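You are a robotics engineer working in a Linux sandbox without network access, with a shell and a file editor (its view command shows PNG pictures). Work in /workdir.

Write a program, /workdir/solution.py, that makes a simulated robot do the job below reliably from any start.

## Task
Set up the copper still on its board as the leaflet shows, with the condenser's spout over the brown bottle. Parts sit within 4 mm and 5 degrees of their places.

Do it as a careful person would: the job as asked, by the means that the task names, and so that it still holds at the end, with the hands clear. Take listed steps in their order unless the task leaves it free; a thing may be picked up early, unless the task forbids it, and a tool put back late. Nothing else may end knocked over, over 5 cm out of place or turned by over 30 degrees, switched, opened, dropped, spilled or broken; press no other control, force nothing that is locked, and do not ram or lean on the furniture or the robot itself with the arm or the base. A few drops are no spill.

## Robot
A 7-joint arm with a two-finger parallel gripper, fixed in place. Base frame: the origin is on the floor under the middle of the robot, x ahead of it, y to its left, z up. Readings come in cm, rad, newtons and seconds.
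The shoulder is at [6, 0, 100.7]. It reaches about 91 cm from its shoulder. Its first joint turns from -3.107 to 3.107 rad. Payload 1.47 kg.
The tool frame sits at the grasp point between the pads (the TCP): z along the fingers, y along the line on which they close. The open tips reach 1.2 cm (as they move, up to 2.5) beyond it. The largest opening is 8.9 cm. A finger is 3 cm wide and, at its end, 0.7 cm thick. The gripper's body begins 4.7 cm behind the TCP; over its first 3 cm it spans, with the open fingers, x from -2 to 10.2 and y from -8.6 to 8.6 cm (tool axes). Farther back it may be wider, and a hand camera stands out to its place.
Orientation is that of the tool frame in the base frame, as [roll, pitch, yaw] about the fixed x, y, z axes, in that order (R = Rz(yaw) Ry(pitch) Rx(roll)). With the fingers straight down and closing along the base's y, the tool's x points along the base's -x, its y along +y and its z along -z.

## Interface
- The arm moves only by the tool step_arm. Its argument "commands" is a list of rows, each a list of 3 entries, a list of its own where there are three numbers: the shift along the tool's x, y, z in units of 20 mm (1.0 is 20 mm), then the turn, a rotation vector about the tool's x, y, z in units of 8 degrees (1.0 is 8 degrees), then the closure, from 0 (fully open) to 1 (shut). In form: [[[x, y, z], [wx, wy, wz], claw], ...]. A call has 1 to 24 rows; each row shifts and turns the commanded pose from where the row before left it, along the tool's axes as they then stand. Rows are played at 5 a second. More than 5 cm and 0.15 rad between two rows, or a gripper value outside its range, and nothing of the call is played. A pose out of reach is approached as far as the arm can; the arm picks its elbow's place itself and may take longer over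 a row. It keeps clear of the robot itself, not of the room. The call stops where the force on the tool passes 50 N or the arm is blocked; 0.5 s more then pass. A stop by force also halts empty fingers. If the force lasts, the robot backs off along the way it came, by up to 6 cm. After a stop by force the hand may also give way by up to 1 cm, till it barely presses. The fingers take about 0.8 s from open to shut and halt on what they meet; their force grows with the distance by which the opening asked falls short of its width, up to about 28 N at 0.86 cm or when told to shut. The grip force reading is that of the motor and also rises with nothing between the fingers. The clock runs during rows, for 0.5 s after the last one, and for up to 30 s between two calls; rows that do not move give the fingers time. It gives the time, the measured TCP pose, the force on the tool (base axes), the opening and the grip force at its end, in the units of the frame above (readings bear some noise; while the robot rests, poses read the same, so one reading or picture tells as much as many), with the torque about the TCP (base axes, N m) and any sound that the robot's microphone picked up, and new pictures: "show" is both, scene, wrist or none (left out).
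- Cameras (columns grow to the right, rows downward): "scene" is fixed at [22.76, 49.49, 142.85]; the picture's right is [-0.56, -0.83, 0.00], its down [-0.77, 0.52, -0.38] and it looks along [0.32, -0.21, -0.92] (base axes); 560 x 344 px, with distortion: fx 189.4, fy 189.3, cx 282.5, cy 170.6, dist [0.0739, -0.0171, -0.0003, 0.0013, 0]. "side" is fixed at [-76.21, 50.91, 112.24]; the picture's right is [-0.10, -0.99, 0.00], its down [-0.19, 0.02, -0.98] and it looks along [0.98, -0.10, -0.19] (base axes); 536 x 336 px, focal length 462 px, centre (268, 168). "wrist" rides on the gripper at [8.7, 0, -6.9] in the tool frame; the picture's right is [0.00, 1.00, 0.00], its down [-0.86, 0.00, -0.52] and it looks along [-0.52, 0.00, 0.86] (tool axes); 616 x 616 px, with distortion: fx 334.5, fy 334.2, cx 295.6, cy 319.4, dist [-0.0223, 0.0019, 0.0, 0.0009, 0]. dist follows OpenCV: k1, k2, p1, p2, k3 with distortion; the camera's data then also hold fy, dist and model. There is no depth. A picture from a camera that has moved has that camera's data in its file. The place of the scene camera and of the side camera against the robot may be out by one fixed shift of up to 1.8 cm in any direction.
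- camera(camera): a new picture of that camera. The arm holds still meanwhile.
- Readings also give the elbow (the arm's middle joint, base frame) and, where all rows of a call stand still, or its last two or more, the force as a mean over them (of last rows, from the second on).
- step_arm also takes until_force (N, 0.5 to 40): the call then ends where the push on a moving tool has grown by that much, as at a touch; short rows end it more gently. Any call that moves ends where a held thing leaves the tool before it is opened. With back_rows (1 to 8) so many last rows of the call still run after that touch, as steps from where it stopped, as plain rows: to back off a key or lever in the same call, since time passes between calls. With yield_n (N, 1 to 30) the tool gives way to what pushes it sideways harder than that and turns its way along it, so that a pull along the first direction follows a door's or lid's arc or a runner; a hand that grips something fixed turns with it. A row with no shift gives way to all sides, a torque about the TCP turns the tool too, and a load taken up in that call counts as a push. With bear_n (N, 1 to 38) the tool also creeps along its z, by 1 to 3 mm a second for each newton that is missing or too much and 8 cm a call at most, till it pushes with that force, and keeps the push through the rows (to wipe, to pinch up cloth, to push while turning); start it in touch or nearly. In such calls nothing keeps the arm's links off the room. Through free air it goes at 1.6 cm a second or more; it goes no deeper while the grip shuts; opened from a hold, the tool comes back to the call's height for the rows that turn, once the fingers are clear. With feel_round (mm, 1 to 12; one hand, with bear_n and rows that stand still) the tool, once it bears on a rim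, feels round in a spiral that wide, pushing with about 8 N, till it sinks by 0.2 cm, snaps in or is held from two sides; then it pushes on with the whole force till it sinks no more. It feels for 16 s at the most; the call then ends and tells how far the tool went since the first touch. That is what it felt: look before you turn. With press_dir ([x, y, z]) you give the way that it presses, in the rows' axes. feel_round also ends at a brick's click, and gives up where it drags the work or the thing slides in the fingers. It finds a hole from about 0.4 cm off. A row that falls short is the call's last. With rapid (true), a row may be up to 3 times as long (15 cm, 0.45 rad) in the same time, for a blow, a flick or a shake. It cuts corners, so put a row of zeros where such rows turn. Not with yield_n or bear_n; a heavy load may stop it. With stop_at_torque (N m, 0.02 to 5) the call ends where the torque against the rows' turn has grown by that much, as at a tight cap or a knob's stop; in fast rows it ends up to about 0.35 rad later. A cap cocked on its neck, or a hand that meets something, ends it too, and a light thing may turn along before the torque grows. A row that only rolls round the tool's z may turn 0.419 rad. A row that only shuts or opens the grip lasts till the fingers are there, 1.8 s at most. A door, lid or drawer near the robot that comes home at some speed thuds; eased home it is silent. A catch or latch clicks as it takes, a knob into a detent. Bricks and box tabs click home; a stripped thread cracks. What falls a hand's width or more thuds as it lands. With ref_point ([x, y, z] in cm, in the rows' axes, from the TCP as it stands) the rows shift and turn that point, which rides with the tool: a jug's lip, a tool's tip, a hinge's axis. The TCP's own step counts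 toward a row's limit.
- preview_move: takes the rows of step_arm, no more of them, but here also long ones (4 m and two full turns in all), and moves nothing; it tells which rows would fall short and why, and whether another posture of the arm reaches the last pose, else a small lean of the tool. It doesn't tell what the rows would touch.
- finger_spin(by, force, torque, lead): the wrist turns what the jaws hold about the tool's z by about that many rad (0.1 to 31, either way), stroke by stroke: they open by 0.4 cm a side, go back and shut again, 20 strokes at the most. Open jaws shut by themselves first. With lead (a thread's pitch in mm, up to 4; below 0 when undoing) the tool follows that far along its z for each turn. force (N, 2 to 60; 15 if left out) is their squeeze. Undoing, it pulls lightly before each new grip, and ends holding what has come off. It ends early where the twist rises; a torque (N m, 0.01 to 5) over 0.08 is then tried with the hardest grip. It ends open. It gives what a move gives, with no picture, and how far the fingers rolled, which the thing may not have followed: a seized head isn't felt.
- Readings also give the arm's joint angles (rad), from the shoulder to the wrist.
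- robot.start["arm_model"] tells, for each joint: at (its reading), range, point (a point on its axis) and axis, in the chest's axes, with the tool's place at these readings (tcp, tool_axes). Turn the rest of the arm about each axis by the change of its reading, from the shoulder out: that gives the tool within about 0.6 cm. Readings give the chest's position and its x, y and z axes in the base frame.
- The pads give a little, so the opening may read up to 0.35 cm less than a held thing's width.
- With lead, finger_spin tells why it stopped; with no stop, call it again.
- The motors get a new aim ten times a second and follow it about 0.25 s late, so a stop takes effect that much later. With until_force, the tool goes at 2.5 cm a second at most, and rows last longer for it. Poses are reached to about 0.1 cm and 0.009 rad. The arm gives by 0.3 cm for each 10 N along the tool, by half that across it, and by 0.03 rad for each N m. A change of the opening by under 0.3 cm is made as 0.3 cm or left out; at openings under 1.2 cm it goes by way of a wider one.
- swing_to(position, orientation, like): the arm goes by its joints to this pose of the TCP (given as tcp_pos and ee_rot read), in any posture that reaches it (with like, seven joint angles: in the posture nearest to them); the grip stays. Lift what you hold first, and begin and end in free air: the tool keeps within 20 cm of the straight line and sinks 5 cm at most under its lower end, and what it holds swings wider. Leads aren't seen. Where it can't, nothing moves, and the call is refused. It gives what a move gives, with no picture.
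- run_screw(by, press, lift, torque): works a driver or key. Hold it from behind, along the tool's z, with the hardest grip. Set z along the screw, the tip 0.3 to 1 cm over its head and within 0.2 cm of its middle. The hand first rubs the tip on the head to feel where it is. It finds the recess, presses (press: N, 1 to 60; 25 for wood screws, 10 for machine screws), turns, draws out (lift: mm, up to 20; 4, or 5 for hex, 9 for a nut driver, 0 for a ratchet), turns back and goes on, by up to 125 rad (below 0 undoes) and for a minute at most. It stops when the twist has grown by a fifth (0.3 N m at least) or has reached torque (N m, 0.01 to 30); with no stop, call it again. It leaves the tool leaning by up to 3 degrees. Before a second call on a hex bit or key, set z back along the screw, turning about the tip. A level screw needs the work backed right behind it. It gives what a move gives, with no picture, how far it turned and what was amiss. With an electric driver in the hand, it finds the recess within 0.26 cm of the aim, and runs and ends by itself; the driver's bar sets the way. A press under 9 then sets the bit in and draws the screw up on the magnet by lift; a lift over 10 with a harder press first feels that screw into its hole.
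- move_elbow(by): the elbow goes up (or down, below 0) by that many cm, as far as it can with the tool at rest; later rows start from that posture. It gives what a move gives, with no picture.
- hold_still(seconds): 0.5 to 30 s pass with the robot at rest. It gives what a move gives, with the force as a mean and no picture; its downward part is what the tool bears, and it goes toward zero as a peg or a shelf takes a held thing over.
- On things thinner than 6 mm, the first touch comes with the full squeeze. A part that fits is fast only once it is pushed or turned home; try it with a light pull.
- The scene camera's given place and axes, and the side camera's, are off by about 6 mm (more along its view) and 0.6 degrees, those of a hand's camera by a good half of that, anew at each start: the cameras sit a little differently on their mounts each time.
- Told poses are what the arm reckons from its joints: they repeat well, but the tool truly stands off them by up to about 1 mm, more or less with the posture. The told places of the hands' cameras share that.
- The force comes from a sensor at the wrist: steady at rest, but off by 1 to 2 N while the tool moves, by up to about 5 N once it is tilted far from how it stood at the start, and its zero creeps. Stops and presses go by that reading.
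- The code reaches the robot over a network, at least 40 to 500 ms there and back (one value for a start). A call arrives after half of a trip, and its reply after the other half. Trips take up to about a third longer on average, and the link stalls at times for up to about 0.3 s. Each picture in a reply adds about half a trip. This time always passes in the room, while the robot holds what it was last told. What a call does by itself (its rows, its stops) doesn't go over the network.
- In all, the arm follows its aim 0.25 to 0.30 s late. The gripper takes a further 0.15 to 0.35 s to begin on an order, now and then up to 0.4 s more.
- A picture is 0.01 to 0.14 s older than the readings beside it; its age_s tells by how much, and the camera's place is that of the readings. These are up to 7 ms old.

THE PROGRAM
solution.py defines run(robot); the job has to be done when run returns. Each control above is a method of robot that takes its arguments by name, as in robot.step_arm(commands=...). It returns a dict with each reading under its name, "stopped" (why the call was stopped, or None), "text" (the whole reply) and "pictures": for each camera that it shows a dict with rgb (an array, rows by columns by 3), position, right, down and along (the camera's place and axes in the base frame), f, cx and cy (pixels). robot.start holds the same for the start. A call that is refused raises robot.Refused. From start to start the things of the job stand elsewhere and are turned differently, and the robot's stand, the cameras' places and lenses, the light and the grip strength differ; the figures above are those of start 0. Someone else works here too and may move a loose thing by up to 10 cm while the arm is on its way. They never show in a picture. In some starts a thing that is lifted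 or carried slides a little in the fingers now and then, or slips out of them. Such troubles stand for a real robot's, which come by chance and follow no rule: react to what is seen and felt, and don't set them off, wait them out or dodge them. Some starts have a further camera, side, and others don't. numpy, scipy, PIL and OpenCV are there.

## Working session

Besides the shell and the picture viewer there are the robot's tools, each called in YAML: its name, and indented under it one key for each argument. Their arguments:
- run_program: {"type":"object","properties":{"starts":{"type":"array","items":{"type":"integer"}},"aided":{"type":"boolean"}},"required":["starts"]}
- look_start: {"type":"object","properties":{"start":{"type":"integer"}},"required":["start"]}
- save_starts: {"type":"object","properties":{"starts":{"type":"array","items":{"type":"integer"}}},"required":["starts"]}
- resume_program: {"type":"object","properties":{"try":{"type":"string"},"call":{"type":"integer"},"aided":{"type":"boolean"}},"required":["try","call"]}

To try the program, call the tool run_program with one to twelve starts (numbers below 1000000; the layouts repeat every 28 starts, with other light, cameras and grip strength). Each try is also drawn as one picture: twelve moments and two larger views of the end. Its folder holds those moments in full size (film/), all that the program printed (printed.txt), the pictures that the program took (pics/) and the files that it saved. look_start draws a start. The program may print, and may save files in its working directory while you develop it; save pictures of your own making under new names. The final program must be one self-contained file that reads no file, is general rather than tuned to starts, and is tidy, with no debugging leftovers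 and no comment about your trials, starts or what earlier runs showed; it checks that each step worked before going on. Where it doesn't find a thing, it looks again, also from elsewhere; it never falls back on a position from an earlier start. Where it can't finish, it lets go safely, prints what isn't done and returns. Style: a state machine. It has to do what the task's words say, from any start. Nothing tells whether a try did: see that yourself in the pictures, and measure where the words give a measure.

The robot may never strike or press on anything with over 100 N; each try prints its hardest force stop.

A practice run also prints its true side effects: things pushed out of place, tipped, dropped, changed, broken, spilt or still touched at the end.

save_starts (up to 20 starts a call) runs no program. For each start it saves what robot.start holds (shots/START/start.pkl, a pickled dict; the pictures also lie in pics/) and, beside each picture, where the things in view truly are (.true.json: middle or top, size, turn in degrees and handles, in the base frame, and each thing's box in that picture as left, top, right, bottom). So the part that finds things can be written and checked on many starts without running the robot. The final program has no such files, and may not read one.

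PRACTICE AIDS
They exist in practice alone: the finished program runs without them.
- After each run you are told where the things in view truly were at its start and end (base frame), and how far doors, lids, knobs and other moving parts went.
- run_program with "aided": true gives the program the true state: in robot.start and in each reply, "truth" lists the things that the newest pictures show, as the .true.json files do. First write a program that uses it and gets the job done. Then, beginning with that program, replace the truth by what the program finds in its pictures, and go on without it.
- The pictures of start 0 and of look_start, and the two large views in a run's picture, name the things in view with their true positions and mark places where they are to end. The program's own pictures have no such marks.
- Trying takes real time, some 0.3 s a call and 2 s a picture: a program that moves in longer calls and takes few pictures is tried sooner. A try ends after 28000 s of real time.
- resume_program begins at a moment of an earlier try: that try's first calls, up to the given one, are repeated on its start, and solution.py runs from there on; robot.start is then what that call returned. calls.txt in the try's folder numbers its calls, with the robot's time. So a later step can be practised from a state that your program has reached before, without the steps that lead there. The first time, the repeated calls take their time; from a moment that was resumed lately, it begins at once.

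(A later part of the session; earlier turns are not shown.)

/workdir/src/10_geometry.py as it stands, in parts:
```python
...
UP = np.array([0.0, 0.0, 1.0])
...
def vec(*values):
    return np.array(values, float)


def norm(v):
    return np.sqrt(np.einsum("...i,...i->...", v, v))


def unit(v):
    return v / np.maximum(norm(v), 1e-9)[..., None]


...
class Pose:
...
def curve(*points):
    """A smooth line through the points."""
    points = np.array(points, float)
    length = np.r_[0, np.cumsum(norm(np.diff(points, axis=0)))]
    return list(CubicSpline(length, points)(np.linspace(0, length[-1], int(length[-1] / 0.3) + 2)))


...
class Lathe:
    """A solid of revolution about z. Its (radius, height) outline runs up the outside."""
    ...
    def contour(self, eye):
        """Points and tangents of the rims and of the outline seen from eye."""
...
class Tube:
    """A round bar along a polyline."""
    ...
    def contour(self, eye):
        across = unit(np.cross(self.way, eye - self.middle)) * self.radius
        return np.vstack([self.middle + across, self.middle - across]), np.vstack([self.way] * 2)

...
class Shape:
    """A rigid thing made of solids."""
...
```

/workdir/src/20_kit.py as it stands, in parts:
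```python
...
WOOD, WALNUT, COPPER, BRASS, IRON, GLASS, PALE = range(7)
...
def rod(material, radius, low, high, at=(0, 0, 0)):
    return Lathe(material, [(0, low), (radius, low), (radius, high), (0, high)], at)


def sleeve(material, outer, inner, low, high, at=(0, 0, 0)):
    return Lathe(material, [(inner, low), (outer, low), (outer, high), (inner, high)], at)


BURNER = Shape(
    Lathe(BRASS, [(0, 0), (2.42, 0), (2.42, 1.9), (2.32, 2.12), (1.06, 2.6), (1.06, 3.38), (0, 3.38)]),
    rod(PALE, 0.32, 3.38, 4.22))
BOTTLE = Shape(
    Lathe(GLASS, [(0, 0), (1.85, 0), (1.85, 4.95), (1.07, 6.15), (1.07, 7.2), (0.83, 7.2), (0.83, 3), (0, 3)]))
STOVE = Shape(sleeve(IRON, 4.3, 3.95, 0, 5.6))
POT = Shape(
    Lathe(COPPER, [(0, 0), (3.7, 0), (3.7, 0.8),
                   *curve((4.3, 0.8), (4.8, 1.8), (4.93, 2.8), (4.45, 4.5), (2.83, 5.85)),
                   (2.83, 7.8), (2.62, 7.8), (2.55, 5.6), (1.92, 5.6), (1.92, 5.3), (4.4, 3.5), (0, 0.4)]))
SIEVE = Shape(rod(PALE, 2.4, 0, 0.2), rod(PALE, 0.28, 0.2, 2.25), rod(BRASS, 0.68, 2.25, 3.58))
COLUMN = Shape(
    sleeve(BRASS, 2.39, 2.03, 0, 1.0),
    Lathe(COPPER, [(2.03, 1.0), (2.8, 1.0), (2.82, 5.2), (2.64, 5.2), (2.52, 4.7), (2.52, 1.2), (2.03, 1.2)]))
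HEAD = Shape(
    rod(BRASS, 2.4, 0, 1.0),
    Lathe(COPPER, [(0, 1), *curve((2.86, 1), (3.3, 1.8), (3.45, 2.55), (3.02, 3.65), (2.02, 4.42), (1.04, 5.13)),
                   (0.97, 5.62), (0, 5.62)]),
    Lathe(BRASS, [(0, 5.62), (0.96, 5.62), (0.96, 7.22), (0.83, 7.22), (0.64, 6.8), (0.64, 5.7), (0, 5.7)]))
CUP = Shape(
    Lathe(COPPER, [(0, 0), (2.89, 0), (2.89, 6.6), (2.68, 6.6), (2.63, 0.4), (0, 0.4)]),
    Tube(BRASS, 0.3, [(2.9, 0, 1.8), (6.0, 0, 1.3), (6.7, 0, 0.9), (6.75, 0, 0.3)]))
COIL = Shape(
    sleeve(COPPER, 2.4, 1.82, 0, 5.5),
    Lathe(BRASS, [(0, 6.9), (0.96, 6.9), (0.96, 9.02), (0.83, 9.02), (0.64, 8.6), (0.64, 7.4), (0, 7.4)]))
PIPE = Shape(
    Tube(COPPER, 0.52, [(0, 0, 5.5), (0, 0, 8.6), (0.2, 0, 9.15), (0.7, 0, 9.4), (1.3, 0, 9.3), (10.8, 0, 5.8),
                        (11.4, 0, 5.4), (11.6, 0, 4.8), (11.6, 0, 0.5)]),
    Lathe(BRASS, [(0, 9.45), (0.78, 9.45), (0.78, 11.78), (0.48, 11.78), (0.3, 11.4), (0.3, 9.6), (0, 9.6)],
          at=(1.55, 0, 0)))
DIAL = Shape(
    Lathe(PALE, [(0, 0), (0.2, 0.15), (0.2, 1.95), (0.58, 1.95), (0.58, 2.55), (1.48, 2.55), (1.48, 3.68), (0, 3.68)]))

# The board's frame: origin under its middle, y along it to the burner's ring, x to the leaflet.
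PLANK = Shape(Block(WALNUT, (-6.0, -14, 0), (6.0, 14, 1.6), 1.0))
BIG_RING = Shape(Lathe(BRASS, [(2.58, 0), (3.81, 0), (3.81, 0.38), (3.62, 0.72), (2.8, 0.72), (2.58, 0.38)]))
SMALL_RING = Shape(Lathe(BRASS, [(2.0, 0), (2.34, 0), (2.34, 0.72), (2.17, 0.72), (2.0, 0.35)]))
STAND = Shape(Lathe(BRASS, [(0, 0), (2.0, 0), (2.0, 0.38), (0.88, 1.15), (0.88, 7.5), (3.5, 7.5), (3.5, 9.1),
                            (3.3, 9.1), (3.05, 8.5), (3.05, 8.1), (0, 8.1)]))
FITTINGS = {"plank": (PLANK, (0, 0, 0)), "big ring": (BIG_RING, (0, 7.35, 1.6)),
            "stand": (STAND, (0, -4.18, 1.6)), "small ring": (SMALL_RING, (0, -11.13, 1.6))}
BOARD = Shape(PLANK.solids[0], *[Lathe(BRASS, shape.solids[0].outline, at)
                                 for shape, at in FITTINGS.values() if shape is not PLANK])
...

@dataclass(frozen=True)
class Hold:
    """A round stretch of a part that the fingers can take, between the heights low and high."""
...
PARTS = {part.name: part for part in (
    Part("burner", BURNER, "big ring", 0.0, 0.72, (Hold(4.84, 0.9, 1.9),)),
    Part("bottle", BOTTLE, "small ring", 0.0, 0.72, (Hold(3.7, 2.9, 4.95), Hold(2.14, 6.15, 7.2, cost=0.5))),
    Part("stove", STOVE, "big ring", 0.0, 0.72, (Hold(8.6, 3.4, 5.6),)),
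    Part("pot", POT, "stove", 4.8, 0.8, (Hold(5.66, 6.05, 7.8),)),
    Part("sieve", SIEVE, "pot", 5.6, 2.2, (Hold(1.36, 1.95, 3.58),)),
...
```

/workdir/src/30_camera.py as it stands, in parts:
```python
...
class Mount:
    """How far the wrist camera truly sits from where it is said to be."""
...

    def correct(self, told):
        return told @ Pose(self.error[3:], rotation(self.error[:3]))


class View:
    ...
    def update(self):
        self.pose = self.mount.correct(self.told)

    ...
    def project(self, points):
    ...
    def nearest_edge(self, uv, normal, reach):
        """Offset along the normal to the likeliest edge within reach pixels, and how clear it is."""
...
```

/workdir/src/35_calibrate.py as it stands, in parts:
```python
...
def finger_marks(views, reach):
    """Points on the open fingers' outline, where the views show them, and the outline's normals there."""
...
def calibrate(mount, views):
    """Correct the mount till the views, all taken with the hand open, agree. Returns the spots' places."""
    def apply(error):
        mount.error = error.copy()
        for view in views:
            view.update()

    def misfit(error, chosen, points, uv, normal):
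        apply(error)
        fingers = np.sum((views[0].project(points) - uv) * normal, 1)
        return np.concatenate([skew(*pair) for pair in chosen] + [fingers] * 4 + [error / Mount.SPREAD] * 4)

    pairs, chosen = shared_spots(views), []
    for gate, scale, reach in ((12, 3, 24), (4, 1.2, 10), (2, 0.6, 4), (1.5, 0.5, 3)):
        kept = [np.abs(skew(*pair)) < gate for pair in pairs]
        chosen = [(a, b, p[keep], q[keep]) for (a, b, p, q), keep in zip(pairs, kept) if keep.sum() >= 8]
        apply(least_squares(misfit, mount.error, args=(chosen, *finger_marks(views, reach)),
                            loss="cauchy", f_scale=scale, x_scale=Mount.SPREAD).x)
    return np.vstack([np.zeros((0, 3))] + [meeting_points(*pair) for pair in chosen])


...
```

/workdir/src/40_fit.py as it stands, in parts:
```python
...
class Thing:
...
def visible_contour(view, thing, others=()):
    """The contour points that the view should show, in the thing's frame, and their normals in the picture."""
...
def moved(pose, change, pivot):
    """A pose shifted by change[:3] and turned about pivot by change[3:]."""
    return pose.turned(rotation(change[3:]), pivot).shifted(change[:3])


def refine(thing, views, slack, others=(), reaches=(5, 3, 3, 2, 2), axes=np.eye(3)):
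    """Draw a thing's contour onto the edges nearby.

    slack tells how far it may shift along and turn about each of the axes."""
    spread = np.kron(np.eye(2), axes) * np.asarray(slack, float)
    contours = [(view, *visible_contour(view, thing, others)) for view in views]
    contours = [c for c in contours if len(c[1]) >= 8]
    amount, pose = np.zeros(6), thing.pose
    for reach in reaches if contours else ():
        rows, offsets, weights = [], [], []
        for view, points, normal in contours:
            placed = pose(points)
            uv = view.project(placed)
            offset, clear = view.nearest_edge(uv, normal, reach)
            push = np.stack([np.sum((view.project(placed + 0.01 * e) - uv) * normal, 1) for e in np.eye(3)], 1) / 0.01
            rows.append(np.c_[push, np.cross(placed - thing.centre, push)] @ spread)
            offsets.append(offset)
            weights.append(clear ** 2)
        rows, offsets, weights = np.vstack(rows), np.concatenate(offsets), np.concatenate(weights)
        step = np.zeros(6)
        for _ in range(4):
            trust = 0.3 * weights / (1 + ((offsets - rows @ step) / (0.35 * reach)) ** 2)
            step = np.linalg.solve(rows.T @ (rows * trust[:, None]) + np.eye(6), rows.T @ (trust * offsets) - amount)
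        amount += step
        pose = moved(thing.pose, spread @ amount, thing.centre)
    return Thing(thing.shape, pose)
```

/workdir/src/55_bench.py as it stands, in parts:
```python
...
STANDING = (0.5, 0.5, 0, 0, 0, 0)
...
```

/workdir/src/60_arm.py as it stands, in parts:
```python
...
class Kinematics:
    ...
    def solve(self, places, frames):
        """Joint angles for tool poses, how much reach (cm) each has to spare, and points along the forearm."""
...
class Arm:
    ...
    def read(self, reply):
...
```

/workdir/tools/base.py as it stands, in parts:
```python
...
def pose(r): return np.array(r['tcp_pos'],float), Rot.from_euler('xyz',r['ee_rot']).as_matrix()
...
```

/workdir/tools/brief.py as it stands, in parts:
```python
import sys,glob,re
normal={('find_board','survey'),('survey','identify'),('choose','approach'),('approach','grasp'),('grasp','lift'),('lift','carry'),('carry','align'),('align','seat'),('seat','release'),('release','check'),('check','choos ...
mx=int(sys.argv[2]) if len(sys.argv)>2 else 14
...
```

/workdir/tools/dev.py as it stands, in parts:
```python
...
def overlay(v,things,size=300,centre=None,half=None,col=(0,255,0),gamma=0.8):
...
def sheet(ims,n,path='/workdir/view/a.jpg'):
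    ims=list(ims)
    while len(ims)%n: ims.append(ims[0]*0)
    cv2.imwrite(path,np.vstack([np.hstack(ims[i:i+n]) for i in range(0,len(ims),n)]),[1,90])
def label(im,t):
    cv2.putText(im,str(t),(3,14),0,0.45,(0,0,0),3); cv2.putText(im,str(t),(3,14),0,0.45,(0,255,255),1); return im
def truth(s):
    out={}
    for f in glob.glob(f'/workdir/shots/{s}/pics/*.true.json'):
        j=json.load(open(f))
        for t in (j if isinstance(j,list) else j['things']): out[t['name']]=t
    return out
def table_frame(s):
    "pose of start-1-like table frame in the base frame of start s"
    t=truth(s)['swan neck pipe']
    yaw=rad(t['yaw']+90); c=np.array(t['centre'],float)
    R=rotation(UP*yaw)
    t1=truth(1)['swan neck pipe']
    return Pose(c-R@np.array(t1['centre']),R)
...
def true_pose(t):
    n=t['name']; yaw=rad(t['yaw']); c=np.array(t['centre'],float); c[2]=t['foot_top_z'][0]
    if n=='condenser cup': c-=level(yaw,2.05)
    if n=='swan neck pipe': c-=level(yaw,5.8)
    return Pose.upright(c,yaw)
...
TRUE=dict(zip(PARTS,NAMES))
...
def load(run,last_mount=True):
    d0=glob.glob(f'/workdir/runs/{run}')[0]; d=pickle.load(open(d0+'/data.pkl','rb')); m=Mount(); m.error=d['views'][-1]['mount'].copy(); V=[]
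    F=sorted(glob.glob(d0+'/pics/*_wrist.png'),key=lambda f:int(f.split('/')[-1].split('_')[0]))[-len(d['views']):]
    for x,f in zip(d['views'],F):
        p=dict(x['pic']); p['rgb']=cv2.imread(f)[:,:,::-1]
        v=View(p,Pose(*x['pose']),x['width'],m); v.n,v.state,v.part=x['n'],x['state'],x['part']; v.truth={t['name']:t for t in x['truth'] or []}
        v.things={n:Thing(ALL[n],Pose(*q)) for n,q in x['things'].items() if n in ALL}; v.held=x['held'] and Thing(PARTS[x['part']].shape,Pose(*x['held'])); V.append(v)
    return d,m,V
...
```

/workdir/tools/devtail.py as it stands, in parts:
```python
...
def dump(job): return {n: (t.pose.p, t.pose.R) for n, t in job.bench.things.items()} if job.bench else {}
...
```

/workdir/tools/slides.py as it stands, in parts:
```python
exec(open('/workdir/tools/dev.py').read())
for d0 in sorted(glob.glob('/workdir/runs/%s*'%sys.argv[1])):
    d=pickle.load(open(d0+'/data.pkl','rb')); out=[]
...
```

View /workdir/view/a.jpg

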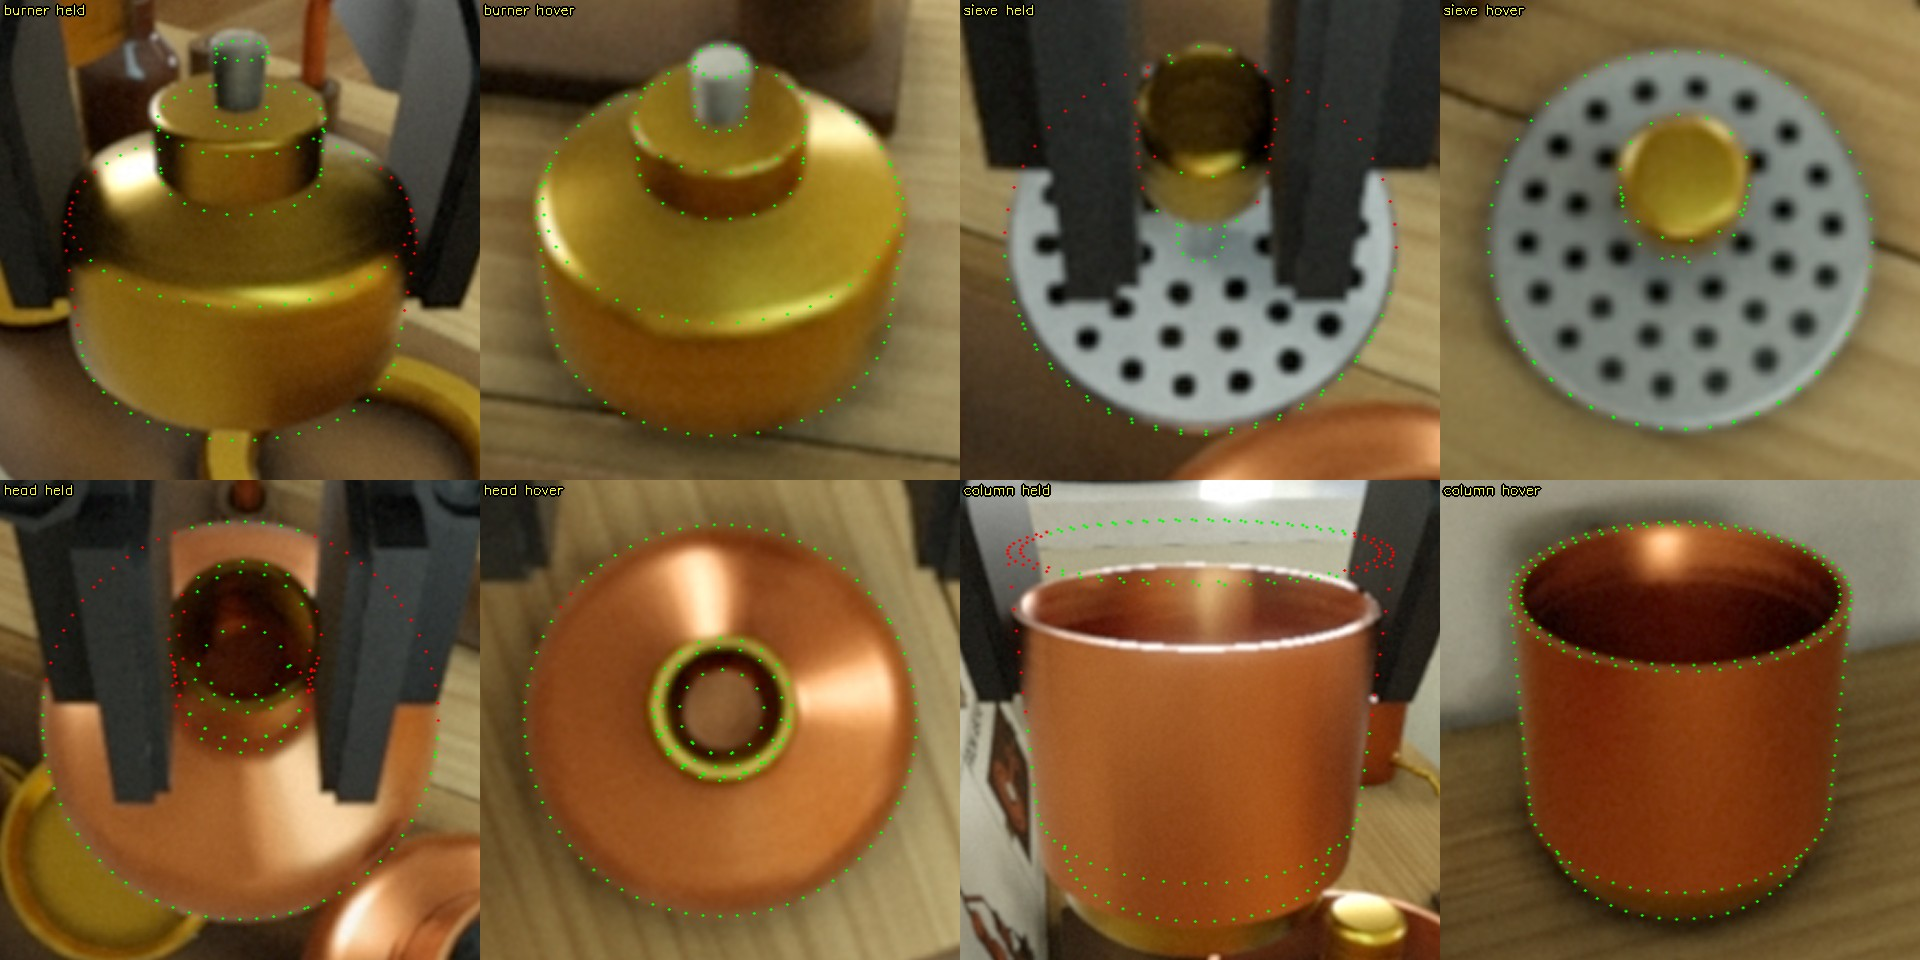

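```bash
cd /workdir; cat > tools/shapefit.py <<'E'
exec(open('/workdir/tools/dev.py').read())
import scipy.sparse as sp, scipy.sparse.linalg as spl
runs=[r.split('/')[-1] for g in sys.argv[1:] for r in sorted(glob.glob('/workdir/runs/%s*'%g))]
idx={}; prior=[]
def var(key,sig):
    if key not in idx: idx[key]=np.arange(len(prior),len(prior)+len(sig)); prior.extend(sig)
    return idx[key]
obs=[]; SH={}
def weights(shape,name,pts):
    "for each point: solid, two vertices, weights, radial direction"
    best=np.full(len(pts),0.06); out=np.zeros((len(pts),2),int); w=np.zeros((len(pts),2)); rad_=np.zeros((len(pts),3))
    for k,s in enumerate(shape.solids):
        if not isinstance(s,Lathe): continue
        O=s.outline; q=pts-s.at; rz=np.c_[np.hypot(q[:,0],q[:,1]),q[:,2]]
        ids=np.array([var((name,k,i),[0.12 if O[i,0]>0 else 1e-4,0.12 if O[i,1]>0 else 1e-4])[0] for i in range(len(O))]); SH[name,k]=(O,ids)
        for i in range(len(O)):
            a,b=O[i],O[(i+1)%len(O)]; t=np.clip((rz-a)@(b-a)/((b-a)@(b-a)+1e-9),0,1); dd=norm(rz-a-t[:,None]*(b-a)); m=dd<best
            best[m]=dd[m]; out[m]=ids[i],ids[(i+1)%len(O)]; w[m]=np.c_[1-t,t][m]; rad_[m]=unit(q*[1,1,0])[m]
    return out,w,rad_
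for r in runs:
    d,m,V=load(r); fz=V[-1].things['plank'].pose.p[2]
    for v in V:
        if v.state not in('approach','check','carry','survey') or not v.things: continue
        items=[]
        for p in PARTS:
            t=v.truth.get(TRUE[p])
            if not t or t['tilt']>1: continue
            tp=true_pose(t); held=v.held is not None and v.part==p
            if held:
                if v.state!='carry': continue
                P=v.tool@v.held.pose; tp=Pose(tp.p if not PARTS[p].keyed else P.p*[1,1,0]+UP*tp.p[2],P.R); key=(r,p,v.n); sig=[.08,.08,.06,1e-4]
            else:
                z=fz+round(tp.p[2]-t['foot_top_z'][0]+(t['foot_top_z'][0]-round(d['truth']['swan neck pipe']['foot_top_z'][0]-17.5,1) if 0 else 0),1)
                key=(r,p,*np.round(tp.p,1)); sig=[.1,.1,1e-4,0.01 if PARTS[p].keyed else 1e-4]
            if norm(tp.p-v.pose.p)<42: items.append((p,Thing(PARTS[p].shape,tp),key,sig,held))
        fx={n:v.things[n] for n in ('big ring','stand','small ring')}
        fx={n:V[-1].things[n] if 0 else Thing(t.shape,V[-1].things['plank'].pose@Pose(FITTINGS[n][1])) for n,t in fx.items()}
        items+=[(n,t,(r,n),[.2,.2,.1,1e-4],False) for n,t in fx.items() if norm(t.pose.p-v.pose.p)<42]
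        for p,th,key,sig,held in items:
            oth=[x[1] for x in items if x[0]!=p]+[v.things[n] for n in('rack','plank') if n in v.things]
            pts,nrm=visible_contour(v,th,oth)
            if len(pts)<25: continue
            obs.append(dict(v=v,th=th,pts=pts,nrm=nrm,w=weights(th.shape,p,pts),ep=var(key,sig),mount=var((r,'mount'),[.003]*3+[.15]*3),z=var((r,'z'),[.05]),rob=var((r,v.n),[.03]*3),p=p,held=held))
    for v in V: v.maps={}
    print(r,len(obs),flush=True)
prior=np.array(prior); x=np.zeros(len(prior))
smooth=[]
for (name,k),(O,ids) in SH.items():
    for i in range(len(O)-1):
        if norm(O[i+1]-O[i])<0.36 and len(O)>12:
            for c in(0,1): smooth.append((ids[i]+c,ids[i+1]+c))
S=sp.coo_matrix((np.tile([50.,-50.],len(smooth)),(np.repeat(np.arange(len(smooth)),2),np.ravel(smooth))),shape=(len(smooth),len(x))).tocsr()
for it,reach in enumerate((5,4,3,3,2,2)):
    H=sp.diags(1/prior**2)+S.T@S; g=-H@x; last=None; tot=[]
    R_,C_,D_,B_,W_=[],[],[],[],[]; n0=0
    for o in obs:
        v,th=o['v'],o['th']
        if last is not None and last is not v: last.maps={}
        last=v; ids,w,ro=o['w']; n=len(ids); P=th.pose(o['pts']); cam=v.pose
        cols=[];dirs=[]
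        for j in(0,1): cols+=[ids[:,j],ids[:,j]+1]; dirs+=[w[:,j,None]*ro@th.pose.R.T,w[:,j,None]*th.pose.axis]
        for j in range(3):
            e=np.tile(np.eye(3)[j],(n,1)); cols+=[np.full(n,o['ep'][j]),np.full(n,o['mount'][j]),np.full(n,o['mount'][3+j])]; dirs+=[e,-np.cross(cam.R[:,j],P-cam.p),-np.tile(cam.R[:,j],(n,1))]
            if not o['held']: cols.append(np.full(n,o['rob'][j])); dirs.append(e)
        cols+=[np.full(n,o['ep'][3]),np.full(n,o['z'][0])]; dirs+=[np.cross(UP,P-th.centre),np.tile(UP,(n,1))]
        cols=np.array(cols).T; dirs=np.array(dirs).transpose(1,0,2); P=P+np.sum(dirs*x[cols][...,None],1); uv=v.project(P)
        off,clear=v.nearest_edge(uv,o['nrm'],reach)
        push=np.stack([np.sum((v.project(P+.01*e)-uv)*o['nrm'],1) for e in np.eye(3)],1)/.01
        R_.append(np.repeat(np.arange(n0,n0+n),cols.shape[1])); C_.append(cols.ravel()); D_.append(np.sum(dirs*push[:,None],2).ravel()); B_.append(off); W_.append(clear**2); n0+=n
    A=sp.coo_matrix((np.concatenate(D_),(np.concatenate(R_),np.concatenate(C_))),shape=(n0,len(x))).tocsr(); b=np.concatenate(B_); w0=np.concatenate(W_); st=np.zeros(len(x))
    for _ in range(4):
        w=0.1*w0/(1+((b-A@st)/(.35*reach))**2); HH=(A.T@A.multiply(w[:,None])+H).tocsc(); st=spl.spsolve(HH,A.T@(w*b)+g)
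    x+=st; print(it,n0,'rms',np.sqrt(np.average(b**2,weights=w)),flush=True)
sd=np.sqrt(np.diag(np.linalg.inv(HH.toarray())))
for (name,k),(O,ids) in SH.items():
    print(name,k,' '.join('(%.2f%s,%.2f%s)'%(O[i,0],'%+.2f'%x[j] if sd[j]<.03 and abs(x[j])>.015 else '',O[i,1],'%+.2f'%x[j+1] if sd[j+1]<.03 and abs(x[j+1])>.015 else '') for i,j in enumerate(ids) if O[i,0]>0 and (len(O)<13 or i%2==0 or i<4 or i>len(O)-8)))
for r in runs: print(r,'mount',x[idx[r,'mount']]*[1000,1000,1000,1,1,1],'z',x[idx[r,'z']],*[x[idx[r,n]][:3] for n in('big ring','stand','small ring')])
print('robot sd',np.std([x[i] for k,i in idx.items() if len(k)==2 and isinstance(k[1],int)],0))
pickle.dump((idx,x),open('/tmp/shapefit.pkl','wb'))
E
time python tools/shapefit.py 013 014
```

```text
013_start4 338
014_start10 732
014_start11 1155
014_start2 1434
014_start5 1874
014_start6 2301
014_start7 2727
014_start8 3056
014_start9 3333
0 446672 rms 1.3891168056124024
1 446672 rms 0.8442033172657409
2 446672 rms 0.650821143967684
3 446672 rms 0.6137271559498424
4 446672 rms 0.4841105290589057
5 446672 rms 0.4831182942783556
bottle 0 (1.85,0.00) (1.85-0.06,4.95+0.03) (1.07+0.03,6.15-0.17) (1.07+0.02,7.20-0.08) (0.83,7.20-0.06) (0.83,3.00)
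cup 0 (2.89,0.00) (2.89+0.02,6.60-0.07) (2.68,6.60-0.07) (2.63,0.40)
coil 0 (1.82+0.06,0.00) (2.40,0.00) (2.40-0.03,5.50-0.36) (1.82+0.07,5.50-0.36)
coil 1 (0.96,6.90-0.05) (0.96+0.03,9.02-0.09) (0.83,9.02-0.06) (0.64+0.14,8.60) (0.64+0.03,7.40)
thermometer 0 (0.20-0.02,0.15) (0.20,1.95) (0.58,1.95) (0.58,2.55) (1.48-0.03,2.55-0.06) (1.48-0.02,3.68-0.08)
stand 0 (2.00-0.05,0.00) (2.00,0.38-0.21) (0.88,1.15-0.13) (0.88,7.50) (3.50,7.50-0.10) (3.50,9.10-0.20) (3.30-0.02,9.10-0.20) (3.05+0.22,8.50) (3.05-0.05,8.10-0.19)
small ring 0 (2.00+0.13,0.00) (2.34-0.08,0.00) (2.34-0.06,0.72) (2.17+0.10,0.72) (2.00+0.04,0.35)
burner 0 (2.42-0.06,0.00) (2.42,1.90) (2.32+0.07,2.12-0.05) (1.06+0.02,2.60+0.05) (1.06+0.03,3.38)
burner 1 (0.32-0.02,3.38+0.08) (0.32+0.02,4.22)
sieve 0 (2.40-0.08,0.00) (2.40-0.03,0.20+0.05)
sieve 1 (0.28,0.20+0.07) (0.28+0.02,2.25)
sieve 2 (0.68,2.25+0.09) (0.68,3.58-0.07)
pipe 1 (0.78-0.05,9.45) (0.78,11.78-0.05) (0.48,11.78-0.03) (0.30+0.10,11.40) (0.30,9.60)
big ring 0 (2.58-0.06,0.00) (3.81+0.05,0.00) (3.81-0.19,0.38+0.36) (3.62,0.72+0.05) (2.80-0.03,0.72+0.07) (2.58+0.18,0.38)
stove 0 (3.95+0.06,0.00) (4.30,0.00) (4.30,5.60-0.07) (3.95-0.02,5.60-0.07)
pot 0 (3.70,0.00) (3.70,0.80) (4.30+0.20,0.80-0.16) (4.46+0.19,1.04) (4.72+0.11,1.55) (4.87-0.02,2.10) (4.93,2.67) (4.89,3.25) (4.76-0.05,3.81) (4.54-0.02,4.34-0.06) (4.23,4.83-0.07) (3.84-0.02,5.25-0.10) (3.37-0.03,5.60-0.13) (2.83-0.04,5.85-0.18) (2.83-0.03,7.80-0.06) (2.62,7.80-0.05) (2.55-0.05,5.60-0.07) (1.92-0.05,5.60-0.06) (1.92,5.30-0.02) (4.40,3.50)
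column 0 (2.03,0.00) (2.39-0.04,0.00) (2.39,1.00) (2.03-0.04,1.00)
column 1 (2.03,1.00) (2.80,1.00-0.08) (2.82,5.20-0.07) (2.64-0.02,5.20-0.05) (2.52+0.08,4.70) (2.52-0.04,1.20+0.07) (2.03-0.04,1.20-0.21)
head 0 (2.40-0.06,0.00) (2.40,1.00)
head 1 (2.86,1.00) (3.02,1.24) (3.16,1.50) (3.29,1.78) (3.44,2.35-0.04) (3.39-0.05,2.94-0.05) (3.14-0.04,3.49-0.04) (2.74,3.93-0.04) (2.25,4.28-0.04) (2.00+0.02,4.43-0.03) (1.74+0.04,4.59-0.03) (1.49+0.05,4.75-0.02) (1.25+0.07,4.93-0.02) (1.04+0.10,5.13-0.02) (0.97,5.62-0.06)
head 2 (0.96+0.03,5.62-0.05) (0.96-0.14,7.22-0.06) (0.83,7.22-0.06) (0.64+0.15,6.80) (0.64-0.07,5.70)
013_start4 mount [ 0.35  1.45  0.18 -0.09  0.02  0.  ] z [0.17] [ 0.01 -0.01 -0.15] [-0.02  0.01  0.03] [-0.03  0.08 -0.13]
014_start10 mount [-1.76 -0.85  0.39  0.01 -0.04 -0.01] z [0.05] [-0.02 -0.04  0.02] [-0.03 -0.01  0.2 ] [-0.04  0.05 -0.05]
014_start11 mount [ 1.36 -3.   -0.46  0.09  0.02 -0.08] z [0.1] [-0.    0.04  0.05] [-0.01  0.07  0.24] [-0.05  0.08  0.08]
014_start2 mount [-0.09 -0.96 -0.25  0.03 -0.02 -0.05] z [0.11] [ 0.    0.   -0.01] [-0.    0.03  0.16] [-0.02  0.08  0.01]
014_start5 mount [-0.84  0.05  0.13 -0.04 -0.02 -0.04] z [0.1] [-0.   -0.01  0.01] [-0.01  0.02  0.19] [-0.08  0.04  0.01]
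014_start6 mount [-1.05  1.63 -1.91 -0.1  -0.06 -0.08] z [0.02] [-0.02 -0.04  0.1 ] [-0.02 -0.    0.28] [0.   0.07 0.13]
014_start7 mount [ 2.7  -0.57 -0.22  0.04  0.1  -0.04] z [0.06] [ 0.02 -0.02  0.05] [ 0.01 -0.01  0.23] [-0.04  0.05  0.07]
014_start8 mount [-0.08 -1.15  0.1   0.03  0.   -0.01] z [0.06] [ 0.   -0.03 -0.  ] [-0.01 -0.01  0.19] [-0.02  0.11  0.01]
014_start9 mount [-0.51  1.03  1.19 -0.05 -0.02 -0.05] z [0.06] [ 0.02 -0.04 -0.01] [ 0.01 -0.    0.19] [-0.05  0.04  0.05]
robot sd [0.01 0.01 0.01]
real	2m26.477s
user	2m19.953s
sys	0m6.144s
```

```bash
cd /workdir; python - <<'E'
import re
p='src/20_kit.py'; s=open(p).read()
a=s.index('BURNER = Shape('); b=s.index("# The board's frame")
s=s[:a]+'''BURNER = Shape(
    Lathe(BRASS, [(0, 0), (2.37, 0), (2.42, 1.9), (2.37, 2.14), (1.08, 2.7), (1.08, 3.42), (0, 3.42)]),
    rod(PALE, 0.32, 3.42, 4.26))
BOTTLE = Shape(
    Lathe(GLASS, [(0, 0), (1.84, 0), (1.81, 5.0), (1.1, 6.05), (1.09, 7.2), (0.83, 7.2), (0.83, 3), (0, 3)]))
STOVE = Shape(sleeve(IRON, 4.3, 3.95, 0, 5.6))
POT = Shape(
    Lathe(COPPER, [(0, 0), (3.7, 0), (3.7, 0.8),
                   *curve((4.45, 0.8), (4.84, 1.8), (4.92, 2.8), (4.43, 4.5), (2.8, 5.75)),
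                   (2.8, 7.8), (2.62, 7.8), (2.5, 5.6), (1.87, 5.6), (1.87, 5.3), (4.4, 3.5), (0, 0.4)]))
SIEVE = Shape(rod(PALE, 2.34, 0, 0.28), rod(PALE, 0.29, 0.28, 2.38), rod(BRASS, 0.68, 2.38, 3.58))
COLUMN = Shape(
    sleeve(BRASS, 2.35, 2.0, 0, 1.0),
    Lathe(COPPER, [(2.0, 1.0), (2.8, 1.0), (2.82, 5.2), (2.62, 5.2), (2.55, 4.7), (2.5, 1.3), (2.0, 1.3)]))
HEAD = Shape(
    rod(BRASS, 2.35, 0, 1.0),
    Lathe(COPPER, [(0, 1), *curve((2.86, 1), (3.3, 1.8), (3.42, 2.55), (3.0, 3.66), (2.04, 4.45), (1.13, 5.17)),
                   (0.97, 5.62), (0, 5.62)]),
    Lathe(BRASS, [(0, 5.62), (0.97, 5.62), (0.97, 7.22), (0.83, 7.22), (0.62, 6.8), (0.62, 5.7), (0, 5.7)]))
CUP = Shape(
    Lathe(COPPER, [(0, 0), (2.89, 0), (2.9, 6.6), (2.68, 6.6), (2.63, 0.4), (0, 0.4)]),
    Tube(BRASS, 0.3, [(2.9, 0, 1.8), (6.0, 0, 1.3), (6.7, 0, 0.9), (6.75, 0, 0.3)]))
COIL = Shape(
    sleeve(COPPER, 2.38, 1.88, 0, 5.22),
    Lathe(BRASS, [(0, 6.9), (0.97, 6.9), (0.97, 9.0), (0.83, 9.0), (0.65, 8.6), (0.65, 7.4), (0, 7.4)]))
PIPE = Shape(
    Tube(COPPER, 0.52, [(0, 0, 5.5), (0, 0, 8.6), (0.2, 0, 9.15), (0.7, 0, 9.4), (1.3, 0, 9.3), (10.8, 0, 5.8),
                        (11.4, 0, 5.4), (11.6, 0, 4.8), (11.6, 0, 0.5)]),
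    Lathe(BRASS, [(0, 9.45), (0.76, 9.45), (0.78, 11.8), (0.48, 11.8), (0.3, 11.4), (0.3, 9.6), (0, 9.6)],
          at=(1.55, 0, 0)))
DIAL = Shape(
    Lathe(PALE, [(0, 0), (0.19, 0.15), (0.19, 1.95), (0.58, 1.95), (0.58, 2.55), (1.46, 2.55), (1.46, 3.68), (0, 3.68)]))

'''+s[b:]
s=s.replace("Lathe(BRASS, [(2.58, 0), (3.81, 0), (3.81, 0.38), (3.62, 0.72), (2.8, 0.72), (2.58, 0.38)])","Lathe(BRASS, [(2.55, 0), (3.83, 0), (3.8, 0.4), (3.62, 0.78), (2.78, 0.78), (2.58, 0.4)])")
s=s.replace("Lathe(BRASS, [(2.0, 0), (2.34, 0), (2.34, 0.72), (2.17, 0.72), (2.0, 0.35)])","Lathe(BRASS, [(2.02, 0), (2.3, 0), (2.3, 0.75), (2.18, 0.75), (2.02, 0.35)])")
s=s.replace("[(0, 0), (2.0, 0), (2.0, 0.38), (0.88, 1.15), (0.88, 7.5), (3.5, 7.5), (3.5, 9.1),\n                            (3.3, 9.1), (3.05, 8.5), (3.05, 8.1), (0, 8.1)]","[(0, 0), (1.97, 0), (1.97, 0.38), (0.88, 1.2), (0.88, 7.6), (3.5, 7.6), (3.5, 9.1),\n                            (3.28, 9.1), (3.05, 8.5), (3.02, 8.1), (0, 8.1)]")
open(p,'w').write(s)
E
cat > /tmp/h3.py <<'E'
exec(open('/workdir/tools/dev.py').read())
d,m,V=load(sys.argv[1]); ims=[]
for p in sys.argv[2:]:
    vs=[v for v in V if v.part==p and v.state=='carry']
    v=vs[1]; ims.append(label(overlay(v,[(v.held.shape,v.tool@v.held.pose)],480),p+' held'))
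    v=[v for v in V if v.part==p and v.state=='approach'][0]
    f=refine(v.things[p],[v],STANDING)
    ims.append(label(overlay(v,[(f.shape,f.pose)],480),p+' near'))
sheet(ims,4)
E
python /tmp/h3.py 014_start11 coil pipe thermometer cup
```

```text
(no output)
```

View /workdir/view/a.jpg

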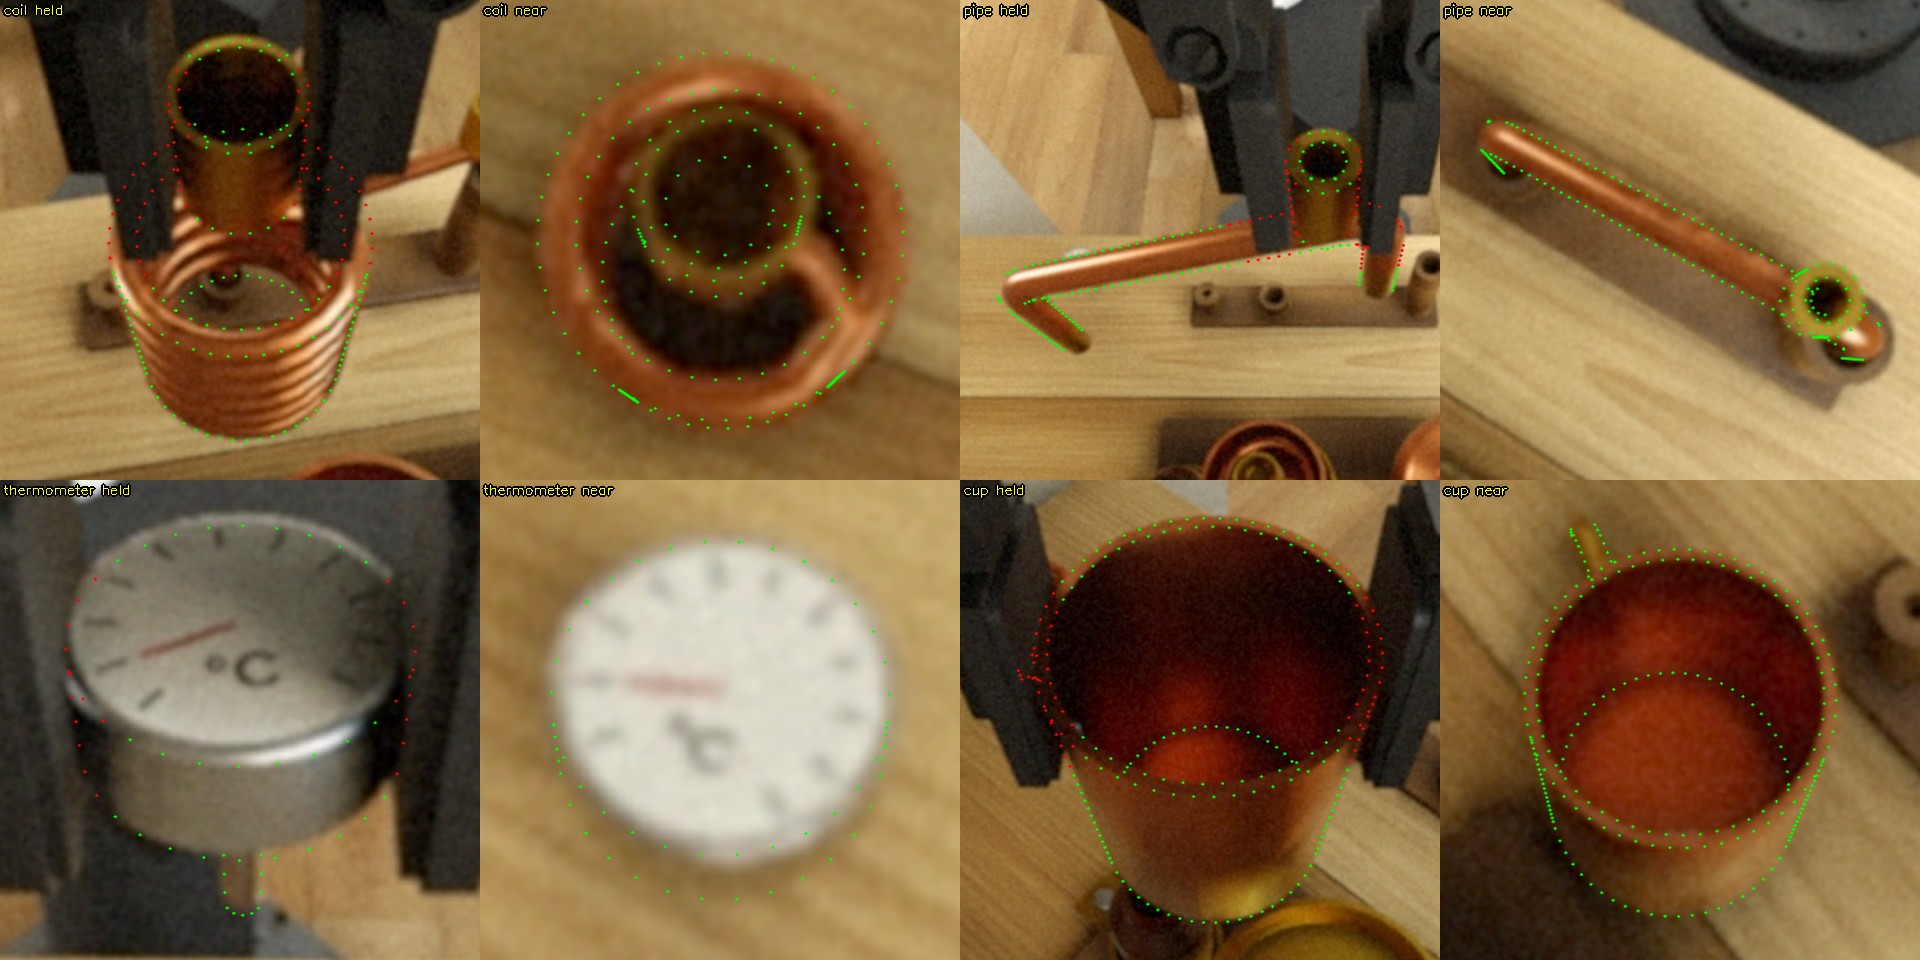

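```bash
cd /workdir; python - <<'E'
p='src/20_kit.py'; s=open(p).read()
s=s.replace("[(0, 0, 5.5), (0, 0, 8.6)","[(0, 0, 5.3), (0, 0, 8.6)").replace("(11.6, 0, 0.5)]","(11.6, 0, 0.3)]")
open(p,'w').write(s)
p='src/40_fit.py'; s=open(p).read()
a=s.index('def refine(')
s=s[:a]+'''def pulls(view, points, normal, reach, pivot):
    """For contour points: how a shift and a turn about pivot move them across the contour (in pixels),
    how far off the nearest edges lie, and how clear those are."""
    uv = view.project(points)
    push = np.stack([np.sum((view.project(points + 0.01 * e) - uv) * normal, 1) for e in np.eye(3)], 1) / 0.01
    return np.c_[push, np.cross(points - pivot, push)], *view.nearest_edge(uv, normal, reach)


def next_amount(equations, amount, reach):
    """The change, in units of its slack, that best meets the equations; stray edges count for little."""
    rows, offsets, clear = (np.concatenate(column) for column in zip(*equations))
    step = np.zeros(len(amount))
    for _ in range(4):
        trust = 0.3 * clear ** 2 / (1 + ((offsets - rows @ step) / (0.35 * reach)) ** 2)
        step = np.linalg.solve(rows.T @ (rows * trust[:, None]) + np.eye(len(amount)),
                               rows.T @ (trust * offsets) - amount)
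    return amount + step


def contours(thing, views, others):
    found = [(view, *visible_contour(view, thing, others)) for view in views]
    return [contour for contour in found if len(contour[1]) >= 8]


def refine(thing, views, slack, others=(), axes=np.eye(3)):
    """Draw a thing's contour onto the edges nearby.

    slack tells how far it may shift along and turn about each of the axes."""
    spread = np.kron(np.eye(2), axes) * np.asarray(slack, float)
    shown, amount, pose = contours(thing, views, others), np.zeros(6), thing.pose
    for reach in REACHES if shown else ():
        found = [pulls(view, pose(points), normal, reach, thing.centre) for view, points, normal in shown]
        amount = next_amount([(rows @ spread, *rest) for rows, *rest in found], amount, reach)
        pose = moved(thing.pose, spread @ amount, thing.centre)
    return Thing(thing.shape, pose)


def refine_together(mount, views, things):
    """Refine the mount, the table's height and the places of things that stand on it, all at once."""
    slack = np.r_[Mount.SPREAD / 3, 0.2, np.tile([0.3, 0.3, 0.03], len(things))]
    shown = [contours(thing, views, things[:i] + things[i + 1:]) for i, thing in enumerate(things)]
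    amount, error, poses = np.zeros(len(slack)), mount.error, [thing.pose for thing in things]
    for reach in REACHES:
        equations = []
        for i, (thing, pose) in enumerate(zip(things, poses)):
            for view, points, normal in shown[i]:
                own, offsets, clear = pulls(view, pose(points), normal, reach, thing.centre)
                turn = own[:, 3:] + np.cross(thing.centre - view.pose.p, own[:, :3])
                rows = np.zeros((len(points), len(slack)))
                rows[:, :7] = np.c_[-turn @ view.pose.R, -own[:, :3] @ view.pose.R, own[:, 2]]
                rows[:, 7 + 3 * i:10 + 3 * i] = own[:, [0, 1, 5]]
                equations.append((rows * slack, offsets, clear))
        amount = next_amount(equations, amount, reach)
        change = amount * slack
        mount.set(error + change[:6], views)
        poses = [moved(thing.pose, vec(x, y, change[6], 0, 0, yaw), thing.centre)
                 for thing, (x, y, yaw) in zip(things, change[7:].reshape(-1, 3))]
    return poses
'''
s=s.replace('''@dataclass
class Thing:''','''REACHES = (5, 3, 3, 2, 2)  # pixels within which edges are sought, round after round


@dataclass
class Thing:''')
open(p,'w').write(s)
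p='src/30_camera.py'; s=open(p).read()
s=s.replace('''    def correct(self, told):''','''    def set(self, error, views):
        self.error = error.copy()
        for view in views:
            view.update()

    def correct(self, told):''')
open(p,'w').write(s)
p='src/35_calibrate.py'; s=open(p).read()
s=s.replace('''    def apply(error):
        mount.error = error.copy()
        for view in views:
            view.update()

    def misfit(error, chosen, points, uv, normal):
        apply(error)
''','''    def misfit(error, chosen, points, uv, normal):
        mount.set(error, views)
''').replace('''        apply(least_squares(misfit, mount.error, args=(chosen, *finger_marks(views, reach)),
                            loss="cauchy", f_scale=scale, x_scale=Mount.SPREAD).x)''','''        mount.set(least_squares(misfit, mount.error, args=(chosen, *finger_marks(views, reach)),
                                loss="cauchy", f_scale=scale, x_scale=Mount.SPREAD).x, views)''')
open(p,'w').write(s)
E
cat > /tmp/h4.py <<'E'
exec(open('/workdir/tools/dev.py').read())
idx,X=pickle.load(open('/tmp/shapefit.pkl','rb'))
runs=[r.split('/')[-1] for r in sorted(glob.glob('/workdir/runs/01[34]*'))]
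def errors(V,dz):
    E=[]
    for v in V:
        if v.state in('approach','check') and v.part in v.things and v.truth.get(TRUE[v.part],{'tilt':9})['tilt']<1:
            tp=true_pose(v.truth[TRUE[v.part]]); t=v.things[v.part]
            if norm(t.pose.p-tp.p)>1: continue
            f=refine(Thing(t.shape,Pose(tp.p*[1,1,0]+UP*(t.pose.p[2]+dz),tp.R)),[v],STANDING,[x for n,x in v.things.items() if n!=v.part]); E.append((f.pose.p-tp.p)[:2]); v.maps={}
    E=np.array(E); return 'rms %.3f p90 %.2f mean %s'%(np.sqrt(np.mean(norm(E)**2)),np.percentile(norm(E),90),E.mean(0))
for r in runs:
    d,m,V=load(r); e0=m.error.copy(); S=[v for v in V[:12] if v.state=='survey']; v0=[v for v in V if v.state=='approach'][0]
    T=[Thing(BOARD,v0.things['plank'].pose)]+[t for n,t in v0.things.items() if n in PARTS and t.pose.lean<.01]
    print(r,'before',errors(V,0),'   ',X[idx[r,'mount']]*[1000,1000,1000,1,1,1])
    t=time.time(); P=refine_together(m,S,T); t=time.time()-t; m.set(m.error,V); dz=P[0].p[2]-T[0].pose.p[2]
    print('%14s'%'%.1fs'%t,'after',errors(V,dz),'   ',(X[idx[r,'mount']]+e0-m.error)*[1000,1000,1000,1,1,1],'dz %.2f z %.2f'%(dz,P[0].p[2]),'true',d['views'][5]['truth'][0]['foot_top_z'])
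E
python /tmp/h4.py
```

```text
013_start4 before rms 0.166 p90 0.23 mean [0.14 0.01]     [ 0.35  1.45  0.18 -0.09  0.02  0.  ]
         0.7s after rms 0.143 p90 0.20 mean [0.11 0.01]     [-0.25  1.18  0.91 -0.05 -0.   -0.  ] dz -0.00 z 73.13 true [73.0, 77.3]
014_start10 before rms 0.064 p90 0.10 mean [0.01 0.03]     [-1.76 -0.85  0.39  0.01 -0.04 -0.01]
         0.7s after rms 0.075 p90 0.11 mean [0.02 0.03]     [-1.75 -0.49 -0.   -0.01 -0.01 -0.06] dz -0.07 z 72.89 true [73.0, 77.3]
014_start11 before rms 0.144 p90 0.24 mean [ 0.04 -0.08]     [ 1.36 -3.   -0.46  0.09  0.02 -0.08]
         0.8s after rms 0.166 p90 0.22 mean [ 0.1  -0.09]     [ 0.23  0.16  0.61 -0.06 -0.01 -0.08] dz 0.04 z 72.93 true [73.0, 77.3]
014_start2 before rms 0.136 p90 0.21 mean [ 0.1  -0.02]     [-0.09 -0.96 -0.25  0.03 -0.02 -0.05]
         0.7s after rms 0.128 p90 0.18 mean [ 0.1  -0.01]     [-1.01  0.22 -0.22 -0.03 -0.04 -0.02] dz 0.04 z 73.02 true [73.0, 77.3]
014_start5 before rms 0.113 p90 0.18 mean [ 0.07 -0.01]     [-0.84  0.05  0.13 -0.04 -0.02 -0.04]
         0.7s after rms 0.106 p90 0.16 mean [ 0.07 -0.01]     [-1.31  0.07  0.44 -0.04 -0.04 -0.02] dz 0.04 z 72.99 true [73.0, 77.3]
014_start6 before rms 0.212 p90 0.27 mean [ 0.11 -0.15]     [-1.05  1.63 -1.91 -0.1  -0.06 -0.08]
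         0.7s after rms 0.213 p90 0.27 mean [ 0.12 -0.14]     [-1.04  2.82 -0.11 -0.14 -0.05 -0.04] dz 0.02 z 72.89 true [73.0, 77.3]
014_start7 before rms 0.098 p90 0.14 mean [-0.06 -0.01]     [ 2.7  -0.57 -0.22  0.04  0.1  -0.04]
         0.7s after rms 0.103 p90 0.15 mean [-0.05 -0.05]     [-0.62  0.87  0.34 -0.04 -0.04 -0.03] dz 0.06 z 72.96 true [73.0, 77.3]
014_start8 before rms 0.070 p90 0.10 mean [-0.   -0.04]     [-0.08 -1.15  0.1   0.03  0.   -0.01]
         0.8s after rms 0.083 p90 0.13 mean [ 0.01 -0.04]     [-0.92  0.17  0.47 -0.03 -0.02 -0.02] dz -0.01 z 72.94 true [73.0, 77.3]
014_start9 before rms 0.085 p90 0.12 mean [-0.04  0.04]     [-0.51  1.03  1.19 -0.05 -0.02 -0.05]
         0.7s after rms 0.108 p90 0.15 mean [-0.07  0.06]     [-0.49 -0.15  0.72  0.02  0.   -0.05] dz -0.01 z 72.95 true [73.0, 77.3]
```

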